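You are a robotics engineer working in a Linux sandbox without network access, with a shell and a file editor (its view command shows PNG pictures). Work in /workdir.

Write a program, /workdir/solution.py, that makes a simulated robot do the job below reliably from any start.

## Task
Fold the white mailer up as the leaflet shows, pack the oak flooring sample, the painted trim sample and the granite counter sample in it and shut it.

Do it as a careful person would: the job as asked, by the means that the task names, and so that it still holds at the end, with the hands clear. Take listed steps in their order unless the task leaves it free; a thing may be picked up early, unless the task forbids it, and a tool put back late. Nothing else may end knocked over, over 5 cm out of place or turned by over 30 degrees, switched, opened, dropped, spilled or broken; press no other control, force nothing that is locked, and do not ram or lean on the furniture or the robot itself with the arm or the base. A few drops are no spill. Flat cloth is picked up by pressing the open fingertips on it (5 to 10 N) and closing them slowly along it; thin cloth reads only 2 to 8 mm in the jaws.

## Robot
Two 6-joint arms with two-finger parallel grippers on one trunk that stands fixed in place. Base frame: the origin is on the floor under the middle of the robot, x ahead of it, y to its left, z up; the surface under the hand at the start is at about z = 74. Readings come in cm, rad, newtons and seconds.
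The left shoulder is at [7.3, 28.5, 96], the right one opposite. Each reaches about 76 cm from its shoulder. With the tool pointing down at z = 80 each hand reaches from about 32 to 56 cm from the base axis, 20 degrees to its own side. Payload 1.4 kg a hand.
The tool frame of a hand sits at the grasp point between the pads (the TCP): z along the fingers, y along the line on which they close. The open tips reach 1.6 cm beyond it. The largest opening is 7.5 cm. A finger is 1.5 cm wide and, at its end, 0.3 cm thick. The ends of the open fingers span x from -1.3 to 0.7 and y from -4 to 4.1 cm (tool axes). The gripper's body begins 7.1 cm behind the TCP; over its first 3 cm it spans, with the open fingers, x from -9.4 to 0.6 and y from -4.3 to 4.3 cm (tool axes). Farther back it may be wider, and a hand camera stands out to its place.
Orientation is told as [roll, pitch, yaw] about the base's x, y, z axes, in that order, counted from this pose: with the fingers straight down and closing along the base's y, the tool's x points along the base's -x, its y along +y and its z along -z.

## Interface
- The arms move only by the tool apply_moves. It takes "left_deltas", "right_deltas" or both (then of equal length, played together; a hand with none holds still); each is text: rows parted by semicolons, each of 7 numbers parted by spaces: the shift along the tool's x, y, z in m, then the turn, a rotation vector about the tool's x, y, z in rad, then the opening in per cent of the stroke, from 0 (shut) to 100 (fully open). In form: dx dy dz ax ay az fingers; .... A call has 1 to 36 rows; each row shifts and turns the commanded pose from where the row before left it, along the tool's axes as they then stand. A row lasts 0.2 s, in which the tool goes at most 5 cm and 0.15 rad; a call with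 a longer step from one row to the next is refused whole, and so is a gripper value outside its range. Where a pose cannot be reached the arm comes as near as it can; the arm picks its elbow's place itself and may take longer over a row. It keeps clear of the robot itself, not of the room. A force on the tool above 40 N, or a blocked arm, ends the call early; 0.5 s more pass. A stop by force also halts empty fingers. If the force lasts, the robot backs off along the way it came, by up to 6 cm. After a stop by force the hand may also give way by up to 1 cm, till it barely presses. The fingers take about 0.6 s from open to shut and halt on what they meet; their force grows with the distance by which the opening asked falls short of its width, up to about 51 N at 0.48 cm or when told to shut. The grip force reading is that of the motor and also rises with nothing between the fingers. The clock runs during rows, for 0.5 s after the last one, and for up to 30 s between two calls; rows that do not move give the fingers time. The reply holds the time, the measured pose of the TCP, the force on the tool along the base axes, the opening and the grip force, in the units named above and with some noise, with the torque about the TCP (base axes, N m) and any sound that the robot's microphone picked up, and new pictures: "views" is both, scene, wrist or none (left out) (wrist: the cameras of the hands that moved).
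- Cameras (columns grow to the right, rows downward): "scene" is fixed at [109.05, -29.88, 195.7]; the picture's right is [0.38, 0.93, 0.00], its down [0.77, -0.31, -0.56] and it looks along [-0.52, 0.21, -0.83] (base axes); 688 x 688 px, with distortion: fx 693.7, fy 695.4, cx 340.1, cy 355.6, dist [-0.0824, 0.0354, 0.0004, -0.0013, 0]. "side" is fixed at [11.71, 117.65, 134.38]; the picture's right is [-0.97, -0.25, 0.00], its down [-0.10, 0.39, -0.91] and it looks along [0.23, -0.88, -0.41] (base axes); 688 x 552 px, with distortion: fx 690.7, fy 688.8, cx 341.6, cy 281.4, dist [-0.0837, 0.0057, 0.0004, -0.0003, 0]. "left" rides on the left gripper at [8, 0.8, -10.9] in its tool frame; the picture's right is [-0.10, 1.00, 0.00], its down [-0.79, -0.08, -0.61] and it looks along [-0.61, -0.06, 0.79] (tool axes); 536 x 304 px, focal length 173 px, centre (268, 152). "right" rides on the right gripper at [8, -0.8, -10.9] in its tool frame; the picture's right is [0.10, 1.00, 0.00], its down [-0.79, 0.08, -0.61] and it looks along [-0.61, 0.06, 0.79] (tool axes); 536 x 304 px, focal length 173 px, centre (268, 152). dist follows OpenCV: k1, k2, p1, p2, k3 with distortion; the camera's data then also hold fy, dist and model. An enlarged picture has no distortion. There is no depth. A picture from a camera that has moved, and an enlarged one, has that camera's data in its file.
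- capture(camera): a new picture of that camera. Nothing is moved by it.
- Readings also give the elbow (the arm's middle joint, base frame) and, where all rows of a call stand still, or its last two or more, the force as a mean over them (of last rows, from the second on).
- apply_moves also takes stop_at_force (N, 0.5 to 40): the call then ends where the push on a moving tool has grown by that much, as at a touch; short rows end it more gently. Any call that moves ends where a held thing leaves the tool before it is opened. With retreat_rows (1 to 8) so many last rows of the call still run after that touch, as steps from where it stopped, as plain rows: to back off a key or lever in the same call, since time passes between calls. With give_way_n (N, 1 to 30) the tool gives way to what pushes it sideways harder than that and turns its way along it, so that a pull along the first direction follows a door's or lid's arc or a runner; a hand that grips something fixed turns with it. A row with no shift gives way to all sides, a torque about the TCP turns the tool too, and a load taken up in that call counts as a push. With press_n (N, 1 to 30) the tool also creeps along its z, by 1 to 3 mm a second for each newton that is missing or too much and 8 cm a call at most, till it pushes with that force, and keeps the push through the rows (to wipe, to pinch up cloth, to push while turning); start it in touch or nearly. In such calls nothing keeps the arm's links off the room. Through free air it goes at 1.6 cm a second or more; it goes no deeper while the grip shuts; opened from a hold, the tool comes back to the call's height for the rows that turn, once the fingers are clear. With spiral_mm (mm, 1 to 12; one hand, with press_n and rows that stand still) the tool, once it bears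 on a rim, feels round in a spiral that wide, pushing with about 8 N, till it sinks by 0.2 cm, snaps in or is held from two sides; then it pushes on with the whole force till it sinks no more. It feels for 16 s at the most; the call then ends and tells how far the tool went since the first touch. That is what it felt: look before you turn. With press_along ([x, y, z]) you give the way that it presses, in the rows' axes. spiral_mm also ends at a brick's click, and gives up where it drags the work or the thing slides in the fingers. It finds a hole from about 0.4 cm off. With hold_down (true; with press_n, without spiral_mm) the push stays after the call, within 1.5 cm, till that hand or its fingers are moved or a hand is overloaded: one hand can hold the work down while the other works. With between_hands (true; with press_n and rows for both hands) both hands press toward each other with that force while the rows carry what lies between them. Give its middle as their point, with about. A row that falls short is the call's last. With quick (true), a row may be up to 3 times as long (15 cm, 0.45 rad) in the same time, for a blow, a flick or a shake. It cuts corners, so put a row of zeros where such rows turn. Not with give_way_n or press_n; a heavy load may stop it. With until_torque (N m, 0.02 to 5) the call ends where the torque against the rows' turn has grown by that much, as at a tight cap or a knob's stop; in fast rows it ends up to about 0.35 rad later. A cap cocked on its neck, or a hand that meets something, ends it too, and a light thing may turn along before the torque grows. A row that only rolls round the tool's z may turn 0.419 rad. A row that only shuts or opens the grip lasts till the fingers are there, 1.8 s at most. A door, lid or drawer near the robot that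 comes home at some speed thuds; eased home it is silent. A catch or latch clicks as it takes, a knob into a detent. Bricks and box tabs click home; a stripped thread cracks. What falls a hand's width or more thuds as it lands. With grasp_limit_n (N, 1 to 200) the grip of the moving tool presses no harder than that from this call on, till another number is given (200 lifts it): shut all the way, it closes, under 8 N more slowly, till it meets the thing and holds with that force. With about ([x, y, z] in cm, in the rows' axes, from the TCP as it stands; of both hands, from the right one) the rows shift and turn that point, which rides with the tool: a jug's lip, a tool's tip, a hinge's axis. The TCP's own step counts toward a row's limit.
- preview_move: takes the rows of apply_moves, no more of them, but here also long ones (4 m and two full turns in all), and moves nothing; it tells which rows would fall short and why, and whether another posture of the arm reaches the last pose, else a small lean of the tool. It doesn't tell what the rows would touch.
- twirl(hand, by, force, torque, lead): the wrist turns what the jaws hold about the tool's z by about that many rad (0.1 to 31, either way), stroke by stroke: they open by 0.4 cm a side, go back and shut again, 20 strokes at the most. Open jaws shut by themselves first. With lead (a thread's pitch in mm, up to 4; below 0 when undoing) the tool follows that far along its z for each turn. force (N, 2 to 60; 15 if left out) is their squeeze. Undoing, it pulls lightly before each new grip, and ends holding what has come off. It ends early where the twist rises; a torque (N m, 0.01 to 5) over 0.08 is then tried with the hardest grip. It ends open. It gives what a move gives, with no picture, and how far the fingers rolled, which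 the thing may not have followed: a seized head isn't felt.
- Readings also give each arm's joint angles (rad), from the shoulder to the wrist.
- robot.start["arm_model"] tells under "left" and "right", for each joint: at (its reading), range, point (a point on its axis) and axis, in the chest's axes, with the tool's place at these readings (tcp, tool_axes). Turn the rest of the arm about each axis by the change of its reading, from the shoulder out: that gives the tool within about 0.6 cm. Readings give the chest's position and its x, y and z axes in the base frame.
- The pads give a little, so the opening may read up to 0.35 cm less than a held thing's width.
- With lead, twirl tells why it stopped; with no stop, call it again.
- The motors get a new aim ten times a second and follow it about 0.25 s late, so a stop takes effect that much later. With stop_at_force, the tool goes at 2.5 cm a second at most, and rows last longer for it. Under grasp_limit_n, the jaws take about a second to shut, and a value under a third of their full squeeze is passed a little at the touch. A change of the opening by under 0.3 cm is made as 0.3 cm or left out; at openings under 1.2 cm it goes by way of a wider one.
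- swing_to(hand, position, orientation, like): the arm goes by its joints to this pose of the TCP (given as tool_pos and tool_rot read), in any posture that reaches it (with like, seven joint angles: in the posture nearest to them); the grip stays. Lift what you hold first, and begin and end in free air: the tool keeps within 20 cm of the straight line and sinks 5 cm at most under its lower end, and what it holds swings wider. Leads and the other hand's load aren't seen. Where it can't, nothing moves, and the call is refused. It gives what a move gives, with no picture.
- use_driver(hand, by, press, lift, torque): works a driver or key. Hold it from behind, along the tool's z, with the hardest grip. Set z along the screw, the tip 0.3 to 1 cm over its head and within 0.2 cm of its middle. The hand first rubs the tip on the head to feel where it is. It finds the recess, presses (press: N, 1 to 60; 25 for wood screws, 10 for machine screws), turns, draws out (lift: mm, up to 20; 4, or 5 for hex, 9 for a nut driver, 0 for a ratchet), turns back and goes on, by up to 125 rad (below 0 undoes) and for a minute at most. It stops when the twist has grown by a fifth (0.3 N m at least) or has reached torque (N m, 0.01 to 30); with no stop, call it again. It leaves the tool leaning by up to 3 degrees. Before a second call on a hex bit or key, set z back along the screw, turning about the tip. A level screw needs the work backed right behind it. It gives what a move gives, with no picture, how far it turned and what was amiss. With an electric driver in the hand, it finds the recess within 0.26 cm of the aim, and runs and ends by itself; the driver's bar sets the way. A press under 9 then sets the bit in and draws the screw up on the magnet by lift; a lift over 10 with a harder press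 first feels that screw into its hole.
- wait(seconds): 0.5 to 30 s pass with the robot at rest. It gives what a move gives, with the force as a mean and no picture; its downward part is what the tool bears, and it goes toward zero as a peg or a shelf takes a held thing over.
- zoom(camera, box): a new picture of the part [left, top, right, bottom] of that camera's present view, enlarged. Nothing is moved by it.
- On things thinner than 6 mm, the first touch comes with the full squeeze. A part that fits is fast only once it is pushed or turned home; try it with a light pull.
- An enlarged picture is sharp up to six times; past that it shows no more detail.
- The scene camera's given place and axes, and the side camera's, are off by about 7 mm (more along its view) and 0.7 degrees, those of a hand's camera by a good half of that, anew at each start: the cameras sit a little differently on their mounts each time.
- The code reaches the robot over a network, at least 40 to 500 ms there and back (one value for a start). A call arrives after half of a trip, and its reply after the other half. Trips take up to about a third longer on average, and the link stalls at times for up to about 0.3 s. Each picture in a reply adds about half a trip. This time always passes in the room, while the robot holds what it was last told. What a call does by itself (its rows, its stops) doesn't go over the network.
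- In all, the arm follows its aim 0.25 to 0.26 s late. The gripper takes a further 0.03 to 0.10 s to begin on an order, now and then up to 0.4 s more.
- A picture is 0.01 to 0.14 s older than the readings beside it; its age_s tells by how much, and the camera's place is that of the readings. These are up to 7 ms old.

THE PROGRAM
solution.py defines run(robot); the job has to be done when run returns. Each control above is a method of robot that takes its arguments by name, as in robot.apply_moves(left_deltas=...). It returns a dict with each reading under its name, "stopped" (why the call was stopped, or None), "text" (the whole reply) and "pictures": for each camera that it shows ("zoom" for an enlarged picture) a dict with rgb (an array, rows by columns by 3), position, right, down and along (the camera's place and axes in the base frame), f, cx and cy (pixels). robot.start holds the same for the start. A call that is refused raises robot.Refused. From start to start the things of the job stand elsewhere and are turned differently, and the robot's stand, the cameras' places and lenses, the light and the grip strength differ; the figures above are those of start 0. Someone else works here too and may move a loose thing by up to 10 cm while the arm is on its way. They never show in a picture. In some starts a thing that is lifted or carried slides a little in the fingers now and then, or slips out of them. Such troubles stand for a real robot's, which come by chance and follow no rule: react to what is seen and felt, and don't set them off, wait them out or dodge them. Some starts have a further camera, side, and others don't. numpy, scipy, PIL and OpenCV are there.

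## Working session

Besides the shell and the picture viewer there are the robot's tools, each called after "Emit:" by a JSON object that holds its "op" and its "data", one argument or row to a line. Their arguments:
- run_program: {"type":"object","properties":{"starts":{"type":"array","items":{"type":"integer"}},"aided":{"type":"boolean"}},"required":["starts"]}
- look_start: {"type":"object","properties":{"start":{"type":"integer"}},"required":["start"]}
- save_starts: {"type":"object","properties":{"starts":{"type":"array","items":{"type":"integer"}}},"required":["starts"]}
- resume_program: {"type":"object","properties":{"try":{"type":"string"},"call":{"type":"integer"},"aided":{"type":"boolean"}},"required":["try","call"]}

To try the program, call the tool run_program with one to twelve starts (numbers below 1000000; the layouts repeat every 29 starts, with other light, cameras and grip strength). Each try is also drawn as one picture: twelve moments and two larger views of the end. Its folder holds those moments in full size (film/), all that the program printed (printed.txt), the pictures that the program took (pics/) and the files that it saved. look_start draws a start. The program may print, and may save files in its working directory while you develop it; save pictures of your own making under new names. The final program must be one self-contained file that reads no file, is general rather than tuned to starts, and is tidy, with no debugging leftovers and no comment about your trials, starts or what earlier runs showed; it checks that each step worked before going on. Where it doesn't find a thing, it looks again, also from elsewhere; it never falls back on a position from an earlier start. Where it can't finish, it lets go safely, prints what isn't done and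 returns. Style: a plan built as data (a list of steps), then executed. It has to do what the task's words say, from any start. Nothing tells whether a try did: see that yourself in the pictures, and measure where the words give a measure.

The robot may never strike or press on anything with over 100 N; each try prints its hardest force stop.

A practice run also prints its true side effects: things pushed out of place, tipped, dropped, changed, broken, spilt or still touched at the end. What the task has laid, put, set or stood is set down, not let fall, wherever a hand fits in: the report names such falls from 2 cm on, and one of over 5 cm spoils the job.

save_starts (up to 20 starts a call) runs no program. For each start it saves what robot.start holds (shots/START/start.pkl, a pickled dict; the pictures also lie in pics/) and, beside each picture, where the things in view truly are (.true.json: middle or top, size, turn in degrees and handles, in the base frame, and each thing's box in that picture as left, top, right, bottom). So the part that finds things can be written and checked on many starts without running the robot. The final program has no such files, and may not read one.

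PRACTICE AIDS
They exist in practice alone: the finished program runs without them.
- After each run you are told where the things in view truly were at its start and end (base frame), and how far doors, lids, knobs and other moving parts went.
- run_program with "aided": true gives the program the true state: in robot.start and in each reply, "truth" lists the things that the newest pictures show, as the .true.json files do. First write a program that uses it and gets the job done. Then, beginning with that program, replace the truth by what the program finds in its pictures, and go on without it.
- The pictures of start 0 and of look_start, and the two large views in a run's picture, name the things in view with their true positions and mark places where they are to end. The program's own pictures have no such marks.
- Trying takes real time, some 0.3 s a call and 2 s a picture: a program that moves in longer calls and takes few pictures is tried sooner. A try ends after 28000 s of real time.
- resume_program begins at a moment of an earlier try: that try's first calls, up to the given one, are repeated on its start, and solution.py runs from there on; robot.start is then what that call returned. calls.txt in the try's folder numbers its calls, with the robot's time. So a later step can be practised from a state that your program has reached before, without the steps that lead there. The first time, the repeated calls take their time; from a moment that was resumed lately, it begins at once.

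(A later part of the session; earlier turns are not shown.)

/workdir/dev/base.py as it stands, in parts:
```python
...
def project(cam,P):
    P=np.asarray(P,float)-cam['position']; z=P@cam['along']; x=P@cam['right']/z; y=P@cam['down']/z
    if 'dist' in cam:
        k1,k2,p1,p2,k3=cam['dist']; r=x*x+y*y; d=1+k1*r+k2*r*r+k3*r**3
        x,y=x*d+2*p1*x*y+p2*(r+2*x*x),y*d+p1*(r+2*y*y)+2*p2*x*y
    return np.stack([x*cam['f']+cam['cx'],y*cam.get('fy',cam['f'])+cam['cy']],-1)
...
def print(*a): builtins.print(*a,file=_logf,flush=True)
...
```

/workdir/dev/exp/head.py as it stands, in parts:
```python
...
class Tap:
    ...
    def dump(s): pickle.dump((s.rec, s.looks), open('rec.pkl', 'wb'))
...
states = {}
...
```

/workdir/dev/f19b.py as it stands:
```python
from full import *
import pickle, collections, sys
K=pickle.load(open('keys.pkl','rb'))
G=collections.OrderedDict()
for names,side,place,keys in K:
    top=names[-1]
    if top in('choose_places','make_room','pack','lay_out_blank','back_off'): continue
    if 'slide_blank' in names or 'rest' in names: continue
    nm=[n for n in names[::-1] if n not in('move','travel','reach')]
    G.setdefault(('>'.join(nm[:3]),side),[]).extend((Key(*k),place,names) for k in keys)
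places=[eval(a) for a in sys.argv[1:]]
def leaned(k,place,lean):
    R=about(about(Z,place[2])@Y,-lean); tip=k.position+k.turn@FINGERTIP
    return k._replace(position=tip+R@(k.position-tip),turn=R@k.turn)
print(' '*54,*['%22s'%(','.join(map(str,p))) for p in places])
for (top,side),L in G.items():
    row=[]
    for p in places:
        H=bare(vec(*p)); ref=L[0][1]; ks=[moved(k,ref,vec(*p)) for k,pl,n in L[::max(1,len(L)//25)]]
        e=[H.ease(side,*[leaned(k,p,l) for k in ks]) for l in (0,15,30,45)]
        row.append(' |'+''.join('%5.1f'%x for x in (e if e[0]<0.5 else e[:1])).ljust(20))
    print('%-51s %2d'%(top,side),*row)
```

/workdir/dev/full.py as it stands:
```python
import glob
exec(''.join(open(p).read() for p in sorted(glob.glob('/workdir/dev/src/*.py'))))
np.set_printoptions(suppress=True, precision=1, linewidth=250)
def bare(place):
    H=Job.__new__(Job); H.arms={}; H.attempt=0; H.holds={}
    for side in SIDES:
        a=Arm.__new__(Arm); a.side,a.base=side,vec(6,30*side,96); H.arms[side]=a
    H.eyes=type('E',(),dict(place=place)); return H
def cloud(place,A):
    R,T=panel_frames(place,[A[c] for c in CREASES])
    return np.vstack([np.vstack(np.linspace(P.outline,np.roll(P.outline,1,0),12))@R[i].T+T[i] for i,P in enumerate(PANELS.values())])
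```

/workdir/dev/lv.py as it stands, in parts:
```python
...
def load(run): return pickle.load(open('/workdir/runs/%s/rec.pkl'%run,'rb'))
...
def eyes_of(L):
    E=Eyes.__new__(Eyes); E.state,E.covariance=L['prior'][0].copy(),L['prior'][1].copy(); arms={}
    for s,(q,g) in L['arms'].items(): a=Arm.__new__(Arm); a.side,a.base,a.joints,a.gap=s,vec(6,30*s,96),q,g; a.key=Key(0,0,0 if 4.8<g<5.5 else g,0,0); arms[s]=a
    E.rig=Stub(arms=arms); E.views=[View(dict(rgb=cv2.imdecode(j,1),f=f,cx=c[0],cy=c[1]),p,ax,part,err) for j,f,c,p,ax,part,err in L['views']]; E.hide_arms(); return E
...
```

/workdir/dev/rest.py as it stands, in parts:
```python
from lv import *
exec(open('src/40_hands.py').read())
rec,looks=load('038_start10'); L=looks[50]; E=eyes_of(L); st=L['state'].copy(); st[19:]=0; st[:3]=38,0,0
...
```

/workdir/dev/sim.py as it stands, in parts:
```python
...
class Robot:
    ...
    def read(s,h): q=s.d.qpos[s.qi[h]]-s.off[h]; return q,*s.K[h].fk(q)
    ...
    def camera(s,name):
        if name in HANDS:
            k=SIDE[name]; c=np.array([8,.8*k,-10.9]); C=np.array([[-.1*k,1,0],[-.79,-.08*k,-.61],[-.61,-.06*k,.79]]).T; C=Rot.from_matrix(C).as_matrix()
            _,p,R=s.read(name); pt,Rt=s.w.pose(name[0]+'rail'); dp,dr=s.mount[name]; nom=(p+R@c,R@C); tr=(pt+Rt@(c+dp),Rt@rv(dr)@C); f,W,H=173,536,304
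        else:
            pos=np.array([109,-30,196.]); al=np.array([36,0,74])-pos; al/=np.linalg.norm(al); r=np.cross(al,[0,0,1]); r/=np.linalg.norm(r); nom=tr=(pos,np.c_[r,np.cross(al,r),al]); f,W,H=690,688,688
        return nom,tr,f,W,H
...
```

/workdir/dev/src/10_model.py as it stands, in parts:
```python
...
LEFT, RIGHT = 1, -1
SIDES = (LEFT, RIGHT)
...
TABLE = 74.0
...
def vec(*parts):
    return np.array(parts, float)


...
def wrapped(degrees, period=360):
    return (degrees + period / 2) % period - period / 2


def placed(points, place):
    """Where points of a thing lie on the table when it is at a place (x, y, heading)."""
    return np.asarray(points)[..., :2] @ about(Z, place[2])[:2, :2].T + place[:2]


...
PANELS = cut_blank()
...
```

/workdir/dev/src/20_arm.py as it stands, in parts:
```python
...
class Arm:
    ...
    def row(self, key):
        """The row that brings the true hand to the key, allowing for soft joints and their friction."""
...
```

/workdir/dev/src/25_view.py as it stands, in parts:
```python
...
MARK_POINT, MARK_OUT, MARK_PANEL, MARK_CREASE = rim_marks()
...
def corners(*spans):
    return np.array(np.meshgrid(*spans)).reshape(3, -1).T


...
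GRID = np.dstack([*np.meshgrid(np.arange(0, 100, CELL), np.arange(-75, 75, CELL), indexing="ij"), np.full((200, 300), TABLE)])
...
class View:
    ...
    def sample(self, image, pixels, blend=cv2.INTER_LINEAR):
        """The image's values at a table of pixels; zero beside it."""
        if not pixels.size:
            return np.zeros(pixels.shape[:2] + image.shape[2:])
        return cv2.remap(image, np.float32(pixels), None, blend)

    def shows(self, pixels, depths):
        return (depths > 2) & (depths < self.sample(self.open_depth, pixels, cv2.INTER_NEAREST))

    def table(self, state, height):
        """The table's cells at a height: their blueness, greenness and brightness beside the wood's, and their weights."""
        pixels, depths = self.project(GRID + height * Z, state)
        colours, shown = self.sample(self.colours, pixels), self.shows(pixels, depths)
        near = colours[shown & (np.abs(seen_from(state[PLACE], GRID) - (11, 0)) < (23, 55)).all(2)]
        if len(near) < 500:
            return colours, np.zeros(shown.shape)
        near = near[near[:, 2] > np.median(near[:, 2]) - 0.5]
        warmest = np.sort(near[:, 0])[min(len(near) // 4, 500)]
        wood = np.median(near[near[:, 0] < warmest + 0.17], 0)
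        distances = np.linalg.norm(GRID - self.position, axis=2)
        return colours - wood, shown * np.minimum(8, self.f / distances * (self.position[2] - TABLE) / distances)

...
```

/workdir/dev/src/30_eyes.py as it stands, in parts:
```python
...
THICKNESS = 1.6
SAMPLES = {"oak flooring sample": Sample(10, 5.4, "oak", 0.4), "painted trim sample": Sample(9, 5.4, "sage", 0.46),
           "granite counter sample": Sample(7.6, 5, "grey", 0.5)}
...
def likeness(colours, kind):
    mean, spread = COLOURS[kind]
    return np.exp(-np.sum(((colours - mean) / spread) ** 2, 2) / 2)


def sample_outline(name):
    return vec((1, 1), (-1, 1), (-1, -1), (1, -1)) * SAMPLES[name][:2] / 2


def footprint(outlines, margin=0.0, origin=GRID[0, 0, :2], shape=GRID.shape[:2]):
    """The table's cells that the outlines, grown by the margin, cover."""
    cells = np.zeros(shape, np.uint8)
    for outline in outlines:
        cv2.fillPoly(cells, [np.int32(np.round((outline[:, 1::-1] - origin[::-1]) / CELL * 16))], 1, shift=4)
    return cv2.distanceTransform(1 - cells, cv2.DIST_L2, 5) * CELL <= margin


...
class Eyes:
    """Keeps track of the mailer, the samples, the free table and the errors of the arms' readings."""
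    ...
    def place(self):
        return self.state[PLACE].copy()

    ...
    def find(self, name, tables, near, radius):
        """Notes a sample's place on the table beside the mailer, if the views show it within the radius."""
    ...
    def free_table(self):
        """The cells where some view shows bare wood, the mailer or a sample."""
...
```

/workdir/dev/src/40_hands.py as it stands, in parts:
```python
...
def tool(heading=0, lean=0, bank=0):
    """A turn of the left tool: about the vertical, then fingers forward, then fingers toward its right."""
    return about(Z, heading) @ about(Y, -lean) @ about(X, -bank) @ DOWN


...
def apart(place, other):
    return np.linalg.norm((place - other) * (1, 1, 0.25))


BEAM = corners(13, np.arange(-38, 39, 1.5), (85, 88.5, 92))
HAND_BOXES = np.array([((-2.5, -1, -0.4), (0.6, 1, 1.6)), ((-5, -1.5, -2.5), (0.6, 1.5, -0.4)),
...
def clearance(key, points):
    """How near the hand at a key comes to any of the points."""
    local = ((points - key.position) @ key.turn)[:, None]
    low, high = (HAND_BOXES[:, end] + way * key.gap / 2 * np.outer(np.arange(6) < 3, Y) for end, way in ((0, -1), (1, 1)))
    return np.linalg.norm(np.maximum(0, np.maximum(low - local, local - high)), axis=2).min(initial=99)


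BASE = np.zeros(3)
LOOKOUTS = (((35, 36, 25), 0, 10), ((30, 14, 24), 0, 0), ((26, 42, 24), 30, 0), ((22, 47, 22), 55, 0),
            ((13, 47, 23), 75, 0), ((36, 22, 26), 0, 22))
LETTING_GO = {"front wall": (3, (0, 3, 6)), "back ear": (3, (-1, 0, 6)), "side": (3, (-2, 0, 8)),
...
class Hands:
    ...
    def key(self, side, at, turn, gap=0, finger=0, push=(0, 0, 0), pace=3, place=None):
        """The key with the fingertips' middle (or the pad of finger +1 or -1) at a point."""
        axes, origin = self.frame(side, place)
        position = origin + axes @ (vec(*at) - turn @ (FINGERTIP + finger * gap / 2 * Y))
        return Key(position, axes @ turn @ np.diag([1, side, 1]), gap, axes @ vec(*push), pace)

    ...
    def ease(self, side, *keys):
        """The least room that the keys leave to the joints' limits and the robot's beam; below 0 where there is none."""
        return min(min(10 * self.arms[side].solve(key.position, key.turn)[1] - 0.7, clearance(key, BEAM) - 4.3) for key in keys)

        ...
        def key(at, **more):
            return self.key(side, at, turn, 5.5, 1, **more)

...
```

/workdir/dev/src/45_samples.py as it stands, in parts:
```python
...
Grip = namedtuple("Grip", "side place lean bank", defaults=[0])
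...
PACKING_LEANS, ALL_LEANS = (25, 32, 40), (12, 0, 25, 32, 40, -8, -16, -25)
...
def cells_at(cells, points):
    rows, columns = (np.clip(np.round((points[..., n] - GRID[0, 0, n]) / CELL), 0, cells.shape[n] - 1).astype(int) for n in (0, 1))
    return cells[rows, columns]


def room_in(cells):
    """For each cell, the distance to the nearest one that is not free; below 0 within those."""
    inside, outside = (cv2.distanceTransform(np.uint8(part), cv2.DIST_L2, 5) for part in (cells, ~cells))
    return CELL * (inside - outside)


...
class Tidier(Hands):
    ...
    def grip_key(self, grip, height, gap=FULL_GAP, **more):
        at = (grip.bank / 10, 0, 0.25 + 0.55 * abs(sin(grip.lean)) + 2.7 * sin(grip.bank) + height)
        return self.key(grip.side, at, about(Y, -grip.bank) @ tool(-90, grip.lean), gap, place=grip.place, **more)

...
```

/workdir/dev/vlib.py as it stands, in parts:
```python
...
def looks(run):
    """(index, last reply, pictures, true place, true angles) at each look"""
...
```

View /workdir/pics/m.png

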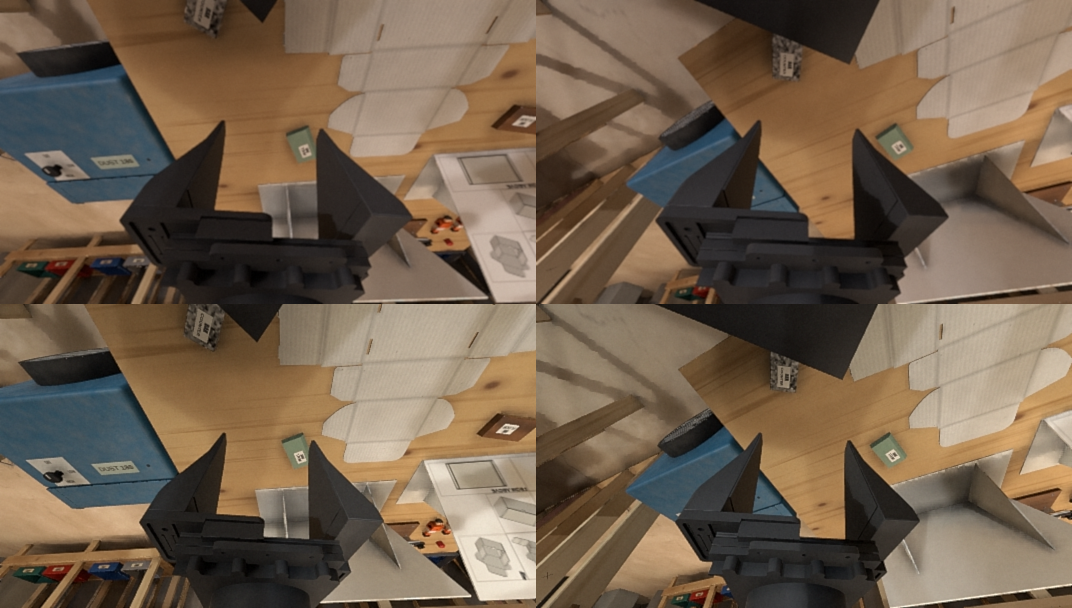

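```bash
cd /workdir/dev; cat lv.py | cut -c1-260; cat fs5.py | cut -c1-260 | head -30; sed -n 60,108p src/25_view.py
```

```text
"""lv.py RUN L# [L#...] : draws recorded looks"""
from vlib import *
def load(run): return pickle.load(open('/workdir/runs/%s/rec.pkl'%run,'rb'))
class Stub:
    def __init__(s,**k): s.__dict__.update(k)
def eyes_of(L):
    E=Eyes.__new__(Eyes); E.state,E.covariance=L['prior'][0].copy(),L['prior'][1].copy(); arms={}
    for s,(q,g) in L['arms'].items(): a=Arm.__new__(Arm); a.side,a.base,a.joints,a.gap=s,vec(6,30*s,96),q,g; a.key=Key(0,0,0 if 4.8<g<5.5 else g,0,0); arms[s]=a
    E.rig=Stub(arms=arms); E.views=[View(dict(rgb=cv2.imdecode(j,1),f=f,cx=c[0],cy=c[1]),p,ax,part,err) for j,f,c,p,ax,part,err in L['views']]; E.hide_arms(); return E
def truth_at(rec,n):
    A={}; P=None
    for _,_,r in rec[:n+1]:
        for t in r.get('truth') or []:
            m=t['name']
            if m=='white mailer': P=vec(*t['centre'][:2],wrapped(t['yaw']+90))
            elif 'now' in t and m.startswith('white mailer'): A[m[13:].replace('lid wing','wing').replace('tuck flap','tuck')]=t['now']
    return P,vec(*[A.get(c,0) for c in CREASES])
if __name__=='__main__':
    ims=[]; run=None
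    for a in sys.argv[1:]:
        if '_' in a: run=a; rec,looks=load(run); continue
        L=looks[int(a)]; ims+=draw(eyes_of(L).views,L['state'],run[4:]+' L'+a)
    sheet(ims)
from lv import *
import multiprocessing as mp
name='oak flooring sample'
SETS=[((-.08,-.075,-.5),(.25,.03,.4)),((-.08,-.07,-.62),(.25,.03,.3)),((-.08,-.07,-.62),(.25,.025,.3)),((-.08,-.075,-.65),(.25,.028,.28)),((-.06,-.07,-.62),(.22,.024,.25)),((-.08,-.07,-.7),(.3,.03,.3))]
def one(d):
    run=d.split('/')[-1]; rec,looks=load(run); T={}; out=[]; lines=open(d+'/log.txt').read().split('\n'); tables=[]
    for i,L in enumerate(looks):
        k=[n for n,l in enumerate(lines) if l.startswith('  L%d '%i)][0]
        if not(i<2 or L['tag'].startswith('find_sample') and 'find oak' in lines[k+1]): continue
        for _,_,r in rec[:L['call']+1]:
            for t in r.get('truth') or []:
                if 'sample' in t['name'] and 'goal' not in t['name']: T[t['name']]=vec(*t['centre'],t['yaw'])
        E=eyes_of(L); E.state=L['state']; E.samples={n:p[[0,1,3]] for n,p in T.items() if abs(p[2]-74.8)<.3 and i>1}; tr=T[name]
        tables=(tables if i==1 else [])+[(v,L['state']) for v in E.views]
        if i==0: continue
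        row=[]
        for P in SETS:
            def bp(scores,turns,near,radius):
                S=np.array(scores).max(0); dist=np.linalg.norm(GRID[...,:2]-tr[:2],axis=2); b=BP(scores,turns,near,radius)
                row.append((S[dist<3].max(),S[(dist>7)&(dist<(20 if i>1 else 200))].max(),np.linalg.norm(b[0][:2]-tr[:2]))); return b
            g=Eyes.find.__globals__; BP=g['best_place']; g['best_place']=bp; g['COLOURS']['oak']=P; E.find(name,tables,tr,13); g['best_place']=BP
        out.append(row)
    return out
if __name__=='__main__':
    with mp.Pool(2) as p: R=np.array(sum(p.map(one,[d for a in sys.argv[1:] for d in sorted(glob.glob('/workdir/runs/%s*'%a))]),[]))
    for j,P in enumerate(SETS): print(P,'true',np.sort(R[:,j,0])[:5],'med %.2f'%np.median(R[:,j,0]),'false',np.sort(R[:,j,1])[-4:],'err %.2f %.2f'%(R[:,j,2].mean(),R[:,j,2].max()))


def arm_solids(arm, joints):
    """Clouds of points whose hulls cover an arm: those that its own camera sees, and the others."""
    position, turn, points, axes = arm.chain(joints)
    finger = np.vstack([corners((-0.6, 0.55), (0, 0.3), 1.6), corners((-9.4, 0.6), (0, 2.1), -4.5)]) + arm.gap / 2 * Y
    hand = [finger, finger * (1, -1, 1), corners((-9.4, 0.6), (-4.3, 4.3), (-7.8, -4.5)), corners((-9.4, -1.5), (-3, 3), (-20, -7.8))]
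    load = [corners((-5.5, 5.5), (-2.8, 2.8), (-2.5, 5))] * arm.loaded
    mast = [corners((-2, 9), (-0.9, 0.9), (-12.7, -11.7)), corners((7.3, 10.2), (-2, 2), (-13.2, -10.3))]
    joints = [*points[:5], points[4] - 4.5 * axes[4]]
    links = [np.vstack([end + corners(*[(-3.2, 3.2)] * 3) for end in ends]) for ends in zip(joints, joints[1:])]
    return [position + part @ turn.T for part in hand + load], [position + part @ turn.T for part in mast] + links


CELL = 0.5
GRID = np.dstack([*np.meshgrid(np.arange(0, 100, CELL), np.arange(-75, 75, CELL), indexing="ij"), np.full((200, 300), TABLE)])
Sight = namedtuple("Sight", "marks pixels depths normals steps slopes")
Sight.__doc__ = "The marks in view: their pixels and depths, the edges' normals, the pixels in a step and the steps per unit of the state."


class View:
    """An undistorted picture and its camera, whose place is corrected by one part of the state."""

    def __init__(self, picture, position, axes, part, errors):
        self.rgb, self.f, self.centre = picture["rgb"], picture["f"], vec(picture["cx"], picture["cy"])
        self.position, self.axes, self.part, self.errors = position, axes, part, errors
        red, green, blue = cv2.split(np.log(cv2.GaussianBlur(np.float32(self.rgb), (0, 0), 0.7) + 12))
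        self.features = np.dstack([blue - red, blue])
        self.colours = np.dstack([blue - red, green - 0.6 * red - 0.4 * blue, green])
        self.open_depth = np.pad(np.full(np.subtract(self.rgb.shape[:2], 2), 400, np.float32), 1)

    def camera(self, state):
        spin, shift = np.split(state[self.part] @ self.errors, 2)
        return self.position + cross(spin, self.position) + shift, rotation(spin) @ self.axes

    def project(self, points, state):
        """The points' pixels and depths."""
        position, axes = self.camera(state)
        local = (points - position) @ axes
        return local[..., :2] / np.maximum(local[..., 2:], 0.5) * self.f + self.centre, local[..., 2]

    def hide(self, solids, state, margin):
        """Leaves out what lies behind the solids."""
        for solid in solids:
            pixels, depths = self.project(solid, state)
            if depths.max() > 1:
                hull, covered = cv2.convexHull(np.int32(pixels)), np.zeros(self.open_depth.shape, np.uint8)
                cv2.fillConvexPoly(covered, hull, 1)
                cv2.polylines(covered, [hull], True, 1, int(min(40, 5 + 2 * margin * self.f / np.abs(depths).mean())))
```

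```bash
cd /workdir/dev; cat > g19.py <<'E'
from lv import *
run=sys.argv[1]; rec,looks=load(run); ims=[]
for i in (3,4):
    L=looks[i]; E=eyes_of(L); v=E.views[1]; im=v.rgb.copy()
    for z in (85,92):
        P=np.array([(x,y,z) for x,y in((-5,-38),(13,-38),(13,-20))],float); px,_=v.project(P,L['state']); cv2.polylines(im,[np.int32(px)],False,(255,0,0) if z==92 else (0,255,0),1)
    ims.append(cv2.resize(im[:130,120:400],None,fx=3,fy=3))
    # corner ray
    c={'063_start19':{3:(264,23),4:(854-536,64)},'063_start135':{3:(259,342-304),4:(845-536,379-304)}}[run][i]
    p,ax=v.camera(L['state']); d=ax@vec((c[0]-v.centre[0])/v.f,(c[1]-v.centre[1])/v.f,1)
    print(i,[p+d*(z-p[2])/d[2] for z in (88,90,92,94)])
cv2.imwrite('/workdir/pics/m.png',np.vstack(ims)[...,::-1])
E
python3 g19.py 063_start135; python3 g19.py 063_start19
```

```text
3 [array([ 16.75, -42.42,  88.  ]), array([ 16.7 , -42.22,  90.  ]), array([ 16.65, -42.02,  92.  ]), array([ 16.6 , -41.82,  94.  ])]
4 [array([ 16.5, -42.2,  88. ]), array([ 15.9, -41.9,  90. ]), array([ 15.31, -41.61,  92.  ]), array([ 14.71, -41.31,  94.  ])]
3 [array([ 16.8 , -42.54,  88.  ]), array([ 16.8 , -42.45,  90.  ]), array([ 16.8 , -42.37,  92.  ]), array([ 16.79, -42.28,  94.  ])]
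4 [array([ 16.69, -42.27,  88.  ]), array([ 16.07, -42.08,  90.  ]), array([ 15.44, -41.89,  92.  ]), array([ 14.82, -41.7 ,  94.  ])]
```

View /workdir/pics/m.png

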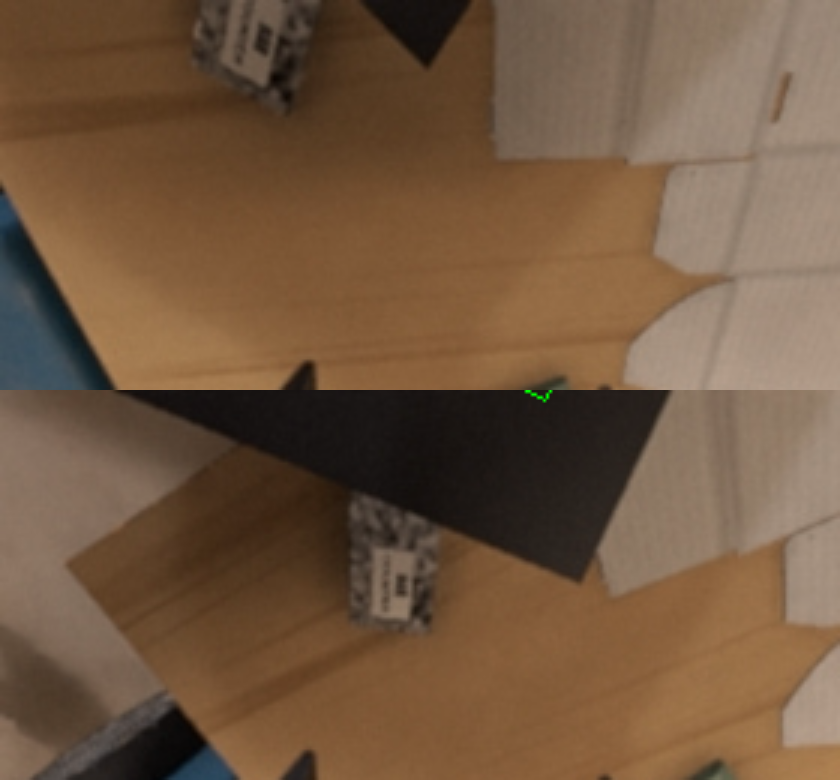

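```bash
cd /workdir/dev; python3 - <<'E'
s=open('src/25_view.py').read()
s=s.replace("""        colours, shown = self.sample(self.colours, pixels), self.shows(pixels, depths)
        near =""","""        level = GRID + (self.position - GRID) * (BEAM_CORNER[2] - TABLE) / (max(BEAM_CORNER[2], self.position[2]) - TABLE)
        past_beam = (level[..., 0] > BEAM_CORNER[0] + 0.4) | (np.abs(level[..., 1]) > BEAM_CORNER[1] + 0.4)
        colours, shown = self.sample(self.colours, pixels), self.shows(pixels, depths) & past_beam
        near =""")
s=s.replace("""CELL = 0.5
GRID""","""BEAM_CORNER = vec(16.7, 42.3, 87.5)
CELL = 0.5
GRID""")
open('src/25_view.py','w').write(s)
s=open('src/40_hands.py').read()
s=s.replace("((13, 47, 23), 75, 0)","((13, 50, 22), 78, -4)")
s=s.replace("""BEAM = corners(13, np.arange(-38, 39, 1.5), (85, 88.5, 92))""","""BEAM_CORE = np.vstack([corners(x, y, (85, 88.5, 92)) for x, y in (
    (13, np.arange(-38, 39, 1.5)), (np.arange(-2, 13, 1.5), (-38, 38)), (14, (-39.5, 39.5)))])""")
s=s.replace("clearance(key, BEAM)","clearance(key, BEAM_CORE)")
open('src/40_hands.py','w').write(s)
E
cat vlib.py | head -8 | cut -c1-200
cat > h19.py <<'E'
from lv import *
for run in sys.argv[1:]:
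    rec,looks=load(run); tables=[]
    for i,L in enumerate(looks[:6]):
        E=eyes_of(L); E.state=L['state']; tables+=[(v,L['state']) for v in E.views]; E.samples={}
        if not i: continue
        g=Eyes.find.__globals__; BP=g['best_place']
        def bp(*a): b=BP(*a); print('  ',b[0],'%.2f'%b[1],end=''); return b
        g['best_place']=bp
        for n in SAMPLES: E.find(n,tables,vec(20,0),72)
        g['best_place']=BP; print()
        if len(E.samples)==3: break
    E.tables=tables; T=E.free_table(); pickle.dump((T,E.state,E.samples),open('/tmp/table_%s.pkl'%run,'wb'))
    cv2.imwrite('/workdir/pics/m_%s.png'%run,cv2.resize(np.uint8(T[::-1,::-1])*200,None,fx=2,fy=2,interpolation=0))
E
python3 h19.py 063_start19 063_start135; python3 -c "
import cv2,numpy as np
cv2.imwrite('/workdir/pics/m.png',np.hstack([cv2.imread('/workdir/pics/m_063_start%d.png'%s) for s in (19,135)]))"
python3 - <<'E'
from full import *
H=bare(vec(38,0,0))
for at,h,l in LOOKOUTS:
    k=H.key(RIGHT,at,tool(h,l),7.5,place=BASE); print(at,h,l,round(H.ease(RIGHT,k),1),k.position+k.turn@vec(8,0,-10.9))
for lean in ALL_LEANS+(-32,):
    g=Grip(RIGHT,vec(8.7,-46.8,wrapped(-77-90+90)-90),lean); k=H.grip_key(g,0); print(lean,round(H.ease(RIGHT,k,k._replace(position=k.position+6*Z)),1),end=' | ')
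E
```

```text
import sys,os,time,glob,pickle,json; sys.path.insert(0,'/workdir/dev')
def log(*a): print(*a)
exec(''.join(open('/workdir/dev/src/'+f).read() for f in('10_model.py','20_arm.py','25_view.py','30_eyes.py','40_hands.py','45_samples.py')))
np.set_printoptions(suppress=True,precision=2,linewidth=200)
def looks(run):
    """(index, last reply, pictures, true place, true angles) at each look"""
    rec=pickle.load(open('/workdir/runs/%s/rec.pkl'%run,'rb')); A={n:0. for n in CREASES}; out=[]; last=None; P={}
    st='/workdir/runs/%s/states.pkl'%run
   [ 70.5  -19.62  33.75] 0.64   [ 39.   -55.25 155.  ] 0.73   [ 70.05 -35.98  72.27] 0.35
   [ 70.38 -19.5   33.75] 0.64   [ 38.75 -55.   155.  ] 0.73   [ 70.03 -35.98  74.5 ] 0.35
   [ 70.3 -19.5  34. ] 0.64   [ 38.83 -55.   158.33] 0.73   [ 69.94 -36.11  77.5 ] 0.35
   [ 70.3 -19.5  34. ] 0.65   [ 38.83 -55.   158.33] 0.73   [  9.03 -47.21 104.71] 0.44
   [ 70.3 -19.4  33. ] 0.64   [ 38.83 -55.   158.33] 0.73   [  9.1  -47.31 104.52] 0.43
   [ 70.2 -19.7  32. ] 0.66   [ 38.5 -55.4 157. ] 0.69   [ 69.74 -35.98  62.59] 0.33
   [ 70.14 -19.64  33.57] 0.65   [ 38.5  -55.33 158.33] 0.69   [ 69.7  -36.08  67.5 ] 0.33
   [ 70.2 -19.5  34. ] 0.66   [ 38.5  -55.33 158.33] 0.70   [ 69.61 -36.13  70.29] 0.32
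   [ 70.25 -19.5   32.5 ] 0.66   [ 38.5  -55.33 158.33] 0.69   [  8.96 -46.95  97.31] 0.37
   [ 70.25 -19.5   32.5 ] 0.65   [ 38.64 -55.07 159.29] 0.68   [  8.93 -46.97  95.52] 0.35
(35, 36, 25) 0 10 2.0 [ 25.  -36.  109.9]
(30, 14, 24) 0 0 0.6 [ 22.  -14.  110.5]
(26, 42, 24) 30 0 0.9 [ 19.1 -38.  110.5]
(22, 47, 22) 55 0 1.7 [ 17.4 -40.4 108.5]
(13, 50, 22) 78 -4 1.1 [ 11.5 -43.  109. ]
(36, 22, 26) 0 22 3.8 [ 23.9 -22.  108.6]
12 -4.3 | 0 -4.3 | 25 -4.3 | 32 -4.3 | 40 -4.3 | -8 -3.6 | -16 -1.7 | -25 0.6 | -32 2.3 | 
```

View /workdir/pics/m.png

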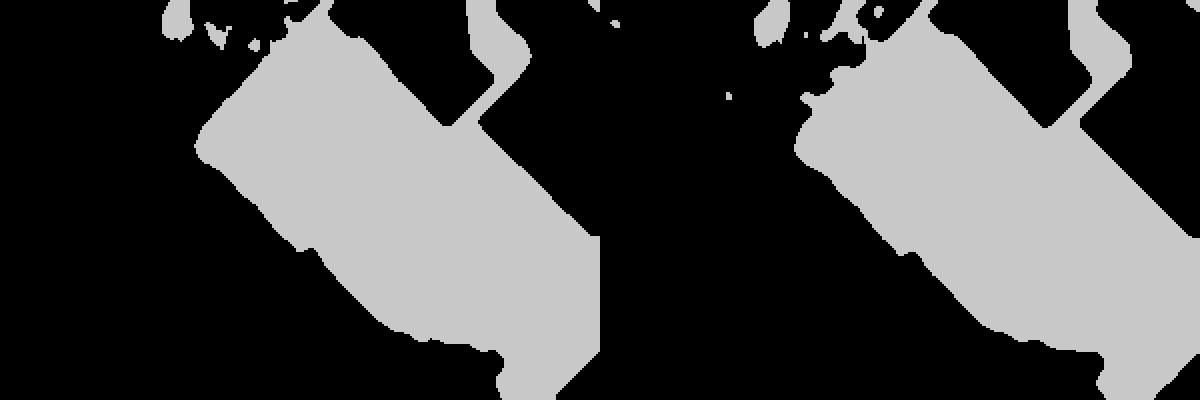

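```bash
cd /workdir/dev; cat > h19b.py <<'E'
from lv import *
ims=[]
for run in sys.argv[1:]:
    rec,looks=load(run); row=[]
    for i in (0,3,4):
        L=looks[i]; E=eyes_of(L)
        for v in E.views[1:]:
            c,w=v.table(L['state'],0.65*THICKNESS); own,wood=likeness(c,'grey'),likeness(c,'wood'); ev=(own-wood)/(own+wood+.1)
            body=footprint([placed(sample_outline('granite counter sample')*.8,vec(8.9,-47,-77))]); rim=footprint([placed(sample_outline('granite counter sample'),vec(8.9,-47,-77))],2)&~footprint([placed(sample_outline('granite counter sample'),vec(8.9,-47,-77))],.5)
            m=body&(w>0); r=rim&(w>0)
            if m.any(): print(run,i,v.part,m.sum(),body.sum(),'w %.1f'%w[m].mean(),'body',np.median(c[m],0),c[m].std(0),'%.2f'%ev[m].mean(),'rim',np.median(c[r],0),'%.2f'%ev[r].mean(),r.sum(),rim.sum())
            row.append(cv2.resize(np.uint8(127+127*ev*(w>0))[0:44,34:78][::-1,::-1],None,fx=4,fy=4,interpolation=0))
    ims.append(np.hstack(row))
cv2.imwrite('/workdir/pics/m.png',np.vstack(ims))
E
python3 h19b.py 063_start19 063_start135
```

```text
063_start19 0 slice(31, 37, None) 63 117 w 2.6 body [ 0.4  -0.04 -1.28] [0.09 0.01 0.02] 0.37 rim [ 0.26 -0.03 -1.25] -0.01 97 188
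063_start19 3 slice(25, 31, None) 69 117 w 4.7 body [ 0.38 -0.02 -0.45] [0.04 0.01 0.3 ] 0.80 rim [-0.03 -0.01 -0.52] -0.80 98 188
063_start19 3 slice(31, 37, None) 63 117 w 2.6 body [ 0.37 -0.03 -1.3 ] [0.08 0.01 0.07] 0.36 rim [ 0.27 -0.03 -1.23] 0.00 97 188
063_start19 4 slice(25, 31, None) 109 117 w 4.7 body [ 0.4  -0.02 -0.43] [0.04 0.01 0.23] 0.85 rim [-0.03 -0.01 -0.37] -0.79 124 188
063_start19 4 slice(31, 37, None) 63 117 w 2.6 body [ 0.38 -0.03 -1.23] [0.09 0.01 0.04] 0.43 rim [ 0.27 -0.03 -1.17] 0.03 97 188
063_start135 0 slice(31, 37, None) 117 117 w 2.6 body [ 0.27 -0.02 -1.27] [0.05 0.01 0.02] 0.33 rim [ 0.25 -0.03 -1.26] -0.09 152 188
063_start135 3 slice(25, 31, None) 97 117 w 4.6 body [ 0.39 -0.01 -0.51] [0.04 0.01 0.3 ] 0.81 rim [-0.03 -0.01 -0.57] -0.78 106 188
063_start135 3 slice(31, 37, None) 117 117 w 2.6 body [ 0.29 -0.03 -1.32] [0.06 0.01 0.02] 0.29 rim [ 0.28 -0.02 -1.32] -0.05 152 188
063_start135 4 slice(25, 31, None) 100 117 w 4.5 body [ 0.4  -0.01 -0.47] [0.04 0.01 0.25] 0.85 rim [-0.02 -0.01 -0.37] -0.79 118 188
063_start135 4 slice(31, 37, None) 117 117 w 2.6 body [ 0.29 -0.02 -1.26] [0.06 0.01 0.02] 0.38 rim [ 0.28 -0.02 -1.25] 0.00 152 188
```

View /workdir/pics/m.png

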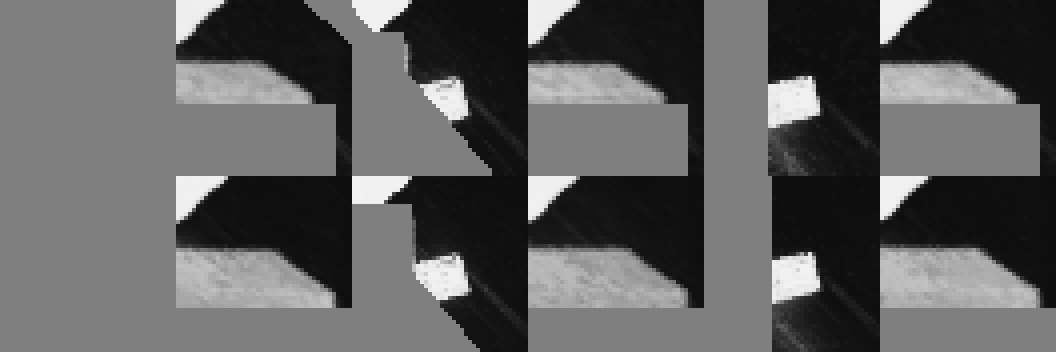

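```bash
cd /workdir/dev; python3 - <<'E'
from lv import *
ims=[]
for run in('063_start19','063_start135'):
    rec,looks=load(run); L=looks[1]; v=eyes_of(L).views[2]; print(v.position); im=v.rgb.copy()
    for z,c in((87.5,(255,0,0)),(83,(0,255,0)),(79,(0,100,255))):
        px,_=v.project(np.array([(0,-42.3,z),(16.7,-42.3,z),(16.7,0,z)]),L['state']); cv2.polylines(im,[np.int32(px)],False,c,1)
    u,w=np.int32(px[1]); ims.append(cv2.resize(im[max(0,w-70):w+70,max(0,u-70):u+70],(560,560)))
cv2.imwrite('/workdir/pics/m.png',np.hstack(ims)[...,::-1])
E
```

```text
[ 67.2   36.41 166.57]
[ 92.97  68.84 174.42]
```

View /workdir/pics/m.png

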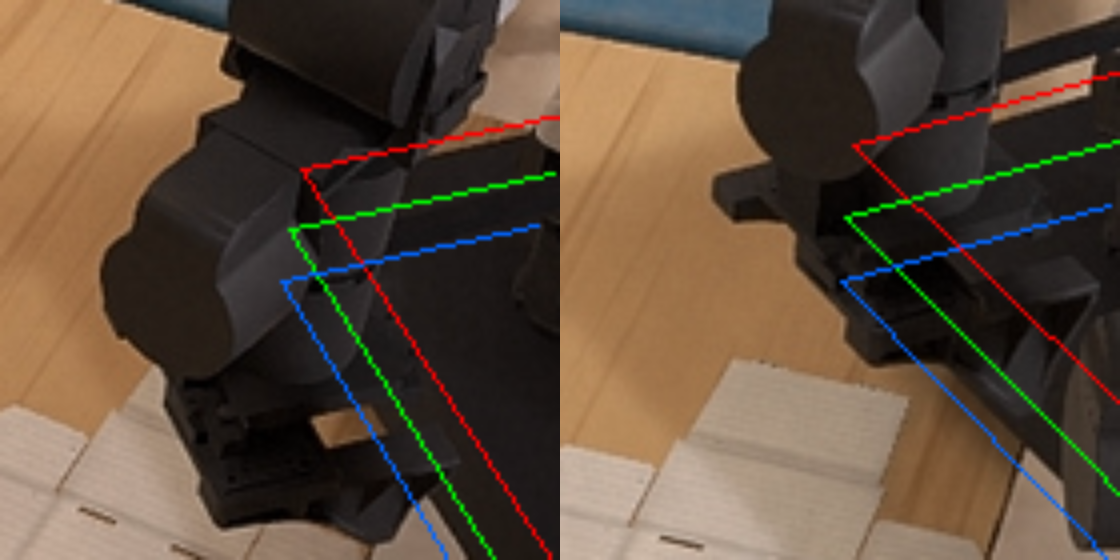

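```bash
cd /workdir/dev; python3 - <<'E'
from lv import *
ims=[]
for run in('063_start19','063_start135'):
    rec,looks=load(run); L=looks[3]; v=eyes_of(L).views[2]; im=np.uint8(255*(v.rgb/255)**.55)
    for z,c in((87.5,(255,0,0)),(83,(0,255,0)),(79,(0,100,255))):
        px,_=v.project(np.array([(0,-42.3,z),(16.7,-42.3,z),(16.7,0,z)]),L['state']); cv2.polylines(im,[np.int32(px)],False,c,1)
    u,w=np.int32(px[1]); ims.append(cv2.resize(im[max(0,w-70):w+70,max(0,u-70):u+70],(560,560)))
cv2.imwrite('/workdir/pics/m.png',np.hstack(ims)[...,::-1])
E
```

```text
(no output)
```

View /workdir/pics/m.png

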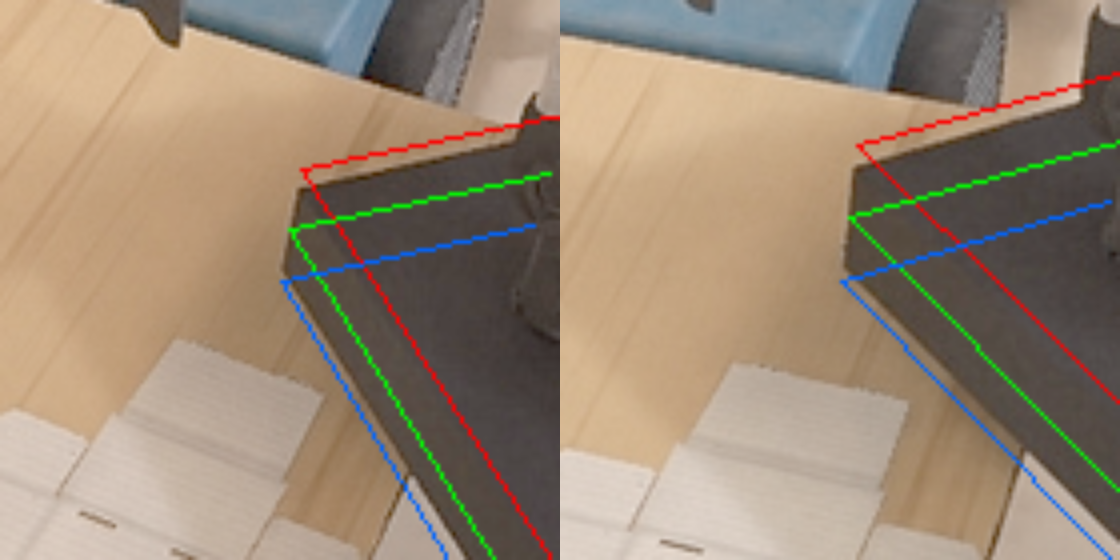

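```bash
cd /workdir/dev; python3 - <<'E'
s=open('src/25_view.py').read()
a=s.index("        level = GRID + (self.position"); b=s.index("        near = colours[shown")
s=s[:a]+"""        colours, shown = self.sample(self.colours, pixels), self.shows(pixels, depths)
        for level in BEAM_LEVELS:
            crossings = GRID + (self.position - GRID) * (level - TABLE) / (max(level, self.position[2]) - TABLE)
            shown &= (np.abs(crossings[..., :2]) > BEAM_CORNER).any(2)
"""+s[b:]
s=s.replace("BEAM_CORNER = vec(16.7, 42.3, 87.5)","BEAM_CORNER, BEAM_LEVELS = vec(17.2, 42.7), (79.5, 86.5)")
open('src/25_view.py','w').write(s)
E
python3 h19.py 063_start19 063_start135
cat > c19.py <<'E'
from full import *
import pickle,glob
exec(open('cost.py').read())
seen=set()
for f in sorted(glob.glob('/tmp/table_*.pkl')):
    print(f[11:-4],*choose(pickle.load(open(f,'rb'))[0]))
for d in sorted(glob.glob('/workdir/runs/06[012]_start*')):
    S=pickle.load(open(d+'/states.pkl','rb')); S=pickle.loads(S[sorted(S)[1]])['job']
    w,b=choose(S['table'])[:2]
    if apart(w,S['work'])>.1 or apart(b,S['bench'])>.1: print(d[-12:],S['work'],S['bench'],'->',w,b)
E
cat > cost.py <<'E'
def choose(table):
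    def lack(points, place):
        return np.maximum(0, 1 - cells_at(room, placed(points, place)))
    def cost(place):
        stretch = max(np.linalg.norm(placed((8.4, 14 * side), place) - (6, 30 * side)) for side in SIDES)
        return lack(borne, place).sum() / 2 + abs(place[0] - 36.5) + abs(place[1]) / 2 + abs(place[2]) / 2 + 2 * max(0, stretch - 52)
    room = room_in(table); x,y=MARK_POINT[:,:2].T
    borne = MARK_POINT[x > np.interp(np.abs(y), (10, 24), (-7, 0))]
    work = min(corners(np.arange(34.5, 43.1, 0.5), np.arange(-20, 21), np.arange(-28,29,4)), key=cost)
    x = np.clip(work[0] + 1, 38, 42)
    benches = np.linspace((x, work[1] / 2, 0), (x, *work[1:]), 11)
    bench = next((b for b in benches if lack(PANELS['floor'].outline, b).max()<.6), benches[-1])
    return work,bench,lack(borne,work).max(),cells_at(room,placed(vec((0,25.2),(2.5,25.2),(-12.5,0),(-5.4,9.3)),work)),cells_at(room,placed(vec((0.8,18.6),(-5.4,9.3)),bench))
E
time python3 c19.py
```

```text
   [ 70.5  -19.62  33.75] 0.64   [ 39.   -55.25 155.  ] 0.73   [ 70.05 -35.98  72.27] 0.35
   [ 70.38 -19.5   33.75] 0.64   [ 38.75 -55.   155.  ] 0.73   [ 70.03 -35.98  74.5 ] 0.35
   [ 70.3 -19.5  34. ] 0.64   [ 38.83 -55.   158.33] 0.73   [ 69.94 -36.11  77.5 ] 0.35
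   [ 70.3 -19.5  34. ] 0.65   [ 38.83 -55.   158.33] 0.73   [  9.  -47.  102.5] 0.52
   [ 70.2 -19.7  32. ] 0.66   [ 38.5  -55.33 158.33] 0.69   [ 15.82 -23.32  48.57] 0.34
   [ 70.14 -19.64  33.57] 0.65   [ 38.5  -55.33 158.33] 0.69   [ 15.87 -23.23  48.67] 0.35
   [ 70.2 -19.5  34. ] 0.66   [ 38.5  -55.33 158.33] 0.70   [  9.08 -47.69  86.67] 0.41
   [ 70.25 -19.5   32.5 ] 0.66   [ 38.5  -55.33 158.33] 0.69   [  8.98 -47.35  97.88] 0.47
   [ 70.25 -19.5   32.5 ] 0.65   [ 38.64 -55.07 159.29] 0.68   [  8.98 -47.37  98.15] 0.46
063_start135 [ 40.5 -19.    0. ] [41.5 -9.5  0. ] 1.7 [-1.4  0.7  5.6  3.5] [-2.5  0.5]
063_start19 [ 41.5 -18.    0. ] [ 42.  -14.4   0. ] 1.7 [-1.4  0.5  5.3  2.8] [2.1 0.5]
060_start156 [38.  0.  0.] [39.  0.  0.] -> [37.5  0.   0. ] [38.5  0.   0. ]
060_start157 [37.  0.  0.] [38.  0.  0.] -> [36.5  0.   0. ] [38.  0.  0.]
060_start159 [37.  0.  0.] [38.  0.  0.] -> [36.5  0.   0. ] [38.  0.  0.]
060_start161 [38.  0.  0.] [39.  0.  0.] -> [37.5  0.   0. ] [38.5  0.   0. ]
060_start163 [38.5  0.   0. ] [39.5  0.   0. ] -> [37.5 -1.   0. ] [38.5 -0.5  0. ]
061_start169 [37.5  0.   0. ] [38.5  0.   0. ] -> [36.5  0.   0. ] [38.  0.  0.]
061_start179 [37.  0.  0.] [38.  0.  0.] -> [36.5 -1.   0. ] [38.  -0.5  0. ]
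062_start183 [37.5 -1.   0. ] [38.5 -0.5  0. ] -> [36.5  0.   0. ] [38.  0.  0.]
062_start185 [38.  0.  0.] [39.  0.  0.] -> [37.5  0.   0. ] [38.5  0.   0. ]
062_start186 [37.  0.  0.] [38.  0.  0.] -> [36.5  0.   0. ] [38.  0.  0.]
062_start188 [39.  0.  0.] [40.  0.  0.] -> [36.5  0.   0. ] [38.  0.  0.]
062_start190 [38.  0.  0.] [39.  0.  0.] -> [37.5  0.   0. ] [38.5  0.   0. ]
062_start192 [38.5  0.   0. ] [39.5  0.   0. ] -> [37.5  0.   0. ] [38.5  0.   0. ]
real	0m28.454s
user	0m27.888s
sys	0m0.070s
```

```bash
cd /workdir/dev; python3 f19b.py 42,-16,-20 40,-18,-20 42,-13,-25 40,-15,-25 40,-12,-30 42,-19,-15 | head -30 | cut -c1-200
```

```text
                                                                   42,-16,-20             40,-18,-20             42,-13,-25             40,-15,-25             40,-12,-30             42,-19,-15
fold_back_ear>lift_edge>arrive                       1  |-11.2 -4.8  1.6  7.5  |-10.7 -4.3  2.0  7.8  |-11.3 -4.8  1.8  7.9  |-10.7 -4.2  2.4  8.4  |-10.7 -4.1  2.6  8.7  |-11.1 -4.9  1.2  6.9
fold_back_ear>lift_edge>arrive                      -1  |  6.9                 |  7.2                 |  7.7                 |  8.1                 |  8.9                 |  5.9               
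fold_back_ear>lift_edge                              1  |-14.3 -8.2 -1.9  4.2  |-13.9 -8.0 -1.8  4.3  |-13.8 -7.6 -1.1  5.3  |-13.4 -7.3 -0.9  5.5  |-12.9 -6.6 -0.1  6.5  |-14.6 -8.9 -2.9  3.0
fold_back_ear>arrive                                 1  | -5.2  1.1  7.0 10.5  | -4.3  1.9  7.8 10.2  | -6.2  0.1  6.2 10.5  | -5.2  1.1  7.1 10.6  | -6.2  0.2  6.3  9.7  | -4.2  1.9  7.6 10.1
fold_back_ear                                        1  | -6.3 -0.3  5.1  9.2  | -5.8  0.0  5.3  8.9  | -6.6 -0.4  5.7  9.6  | -5.9  0.3  6.1  9.4  | -6.2  0.2  6.3  9.6  | -6.4 -0.8  4.3  8.3
lift_inner_wall>lift_edge>arrive                     1  | -1.6  5.0 11.7  9.9  | -0.6  5.9 12.5  9.5  | -2.8  3.8 10.5 10.5  | -1.7  4.9 11.6 10.0  | -2.9  3.6 10.3 10.6  | -0.4  6.0 12.4  9.7
lift_inner_wall>lift_edge                            1  | -4.8  1.2  7.7  9.9  | -4.2  1.7  8.1  9.5  | -5.2  1.0  7.6 10.4  | -4.5  1.7  8.2  9.9  | -4.8  1.4  8.1 10.4  | -4.6  1.2  7.3  9.6
fold_back_ear>lift_edge                             -1  |  3.1                 |  3.5                 |  3.8                 |  4.1                 |  4.7                 |  2.3               
fold_back_ear>arrive                                -1  |  9.7                 |  9.6                 |  9.6                 |  9.0                 |  7.5                 |  8.3               
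fold_back_ear                                       -1  |  9.6                 |  9.6                 |  9.2                 |  8.6                 |  7.1                 |  8.4               
lift_inner_wall>lift_edge>arrive                    -1  |  5.4                 |  3.3                 |  4.4                 |  2.5                 |  0.8                 |  7.5               
lift_inner_wall>lift_edge                           -1  |  4.8                 |  3.2                 |  4.4                 |  2.4                 |  0.7                 |  4.1               
stand_front_wall>crease_front_wall>take_inner_wall  -1  |  5.7                 |  4.9                 |  3.0                 |  1.2                 | -0.1 -1.9 -3.5 -4.3  |  3.8               
stand_front_wall>crease_front_wall                   1  |  4.3                 |  4.6                 |  3.5                 |  4.0                 |  3.0                 |  4.8               
stand_front_wall>crease_front_wall                  -1  | -2.9 -7.1-12.0-14.7  | -2.1 -7.4-12.7-15.6  | -4.0 -9.8-13.9-15.8  | -4.3-10.7-14.8-16.8  | -6.5-14.2-16.8-17.9  |  1.9               
stand_front_wall>arrive                              1  |  7.6                 |  7.9                 |  7.0                 |  7.5                 |  6.7                 |  7.0               
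stand_front_wall>arrive                             -1  |  9.7                 |  9.9                 | 10.6                 | 10.2                 |  9.5                 |  8.6               
stand_front_wall                                     1  |  0.2  6.2  5.6 -0.8  |  0.4  6.2  3.7 -2.6  |  0.8                 |  1.2                 |  1.7                 | -0.6  5.0  4.2 -2.4
fold_front_ear>hold_front_wall                       1  |  7.7                 |  8.1                 |  7.0                 |  7.8                 |  5.8                 |  7.3               
fold_front_ear                                      -1  |  4.3                 |  3.1                 |  2.9                 |  2.3                 |  1.0                 |  1.6               
fold_front_ear>hold_front_wall                      -1  |  4.9                 |  4.2                 |  4.4                 |  3.6                 |  3.4                 |  5.9               
fold_front_ear>release>let_go                        1  |  6.6                 |  7.3                 |  5.1                 |  5.9                 |  4.3                 |  7.0               
fold_front_ear                                       1  |  1.2                 |  2.2                 | -1.2  3.2  3.2  3.2  |  0.5                 | -2.6  1.7  1.7  1.7  |  2.5               
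raise_back_wall>take_back_ear                        1  |-12.8 -6.5 -0.2  5.5  |-12.6 -6.4 -0.3  5.4  |-12.0 -5.5  1.1  7.0  |-11.7 -5.3  1.2  7.1  |-10.8 -4.2  2.5  8.5  |-13.7 -7.7 -1.7  3.8
raise_back_wall>swing_back_wall                      1  |-12.5 -6.2  0.0 -1.6  |-12.3 -6.1  0.0 -1.5  |-11.7 -5.1  1.3 -2.2  |-11.4 -4.9  1.4 -2.2  |-10.5 -3.8  1.4 -2.8  |-13.3 -7.3 -1.4 -0.9
raise_back_wall>take_back_ear>release               -1  |  4.9                 |  4.2                 |  4.4                 |  3.6                 |  3.4                 |  5.7               
raise_back_wall>take_back_ear                       -1  |  5.4                 |  5.9                 |  5.5                 |  6.0                 |  6.0                 |  5.2               
raise_back_wall>carry                                1  |  7.7                 |  7.4                 |  9.4                 |  9.4                 | 11.1                 |  5.6               
raise_back_wall>carry                               -1  |  6.6                 |  7.1                 |  6.8                 |  7.3                 |  7.5                 |  6.3               
```

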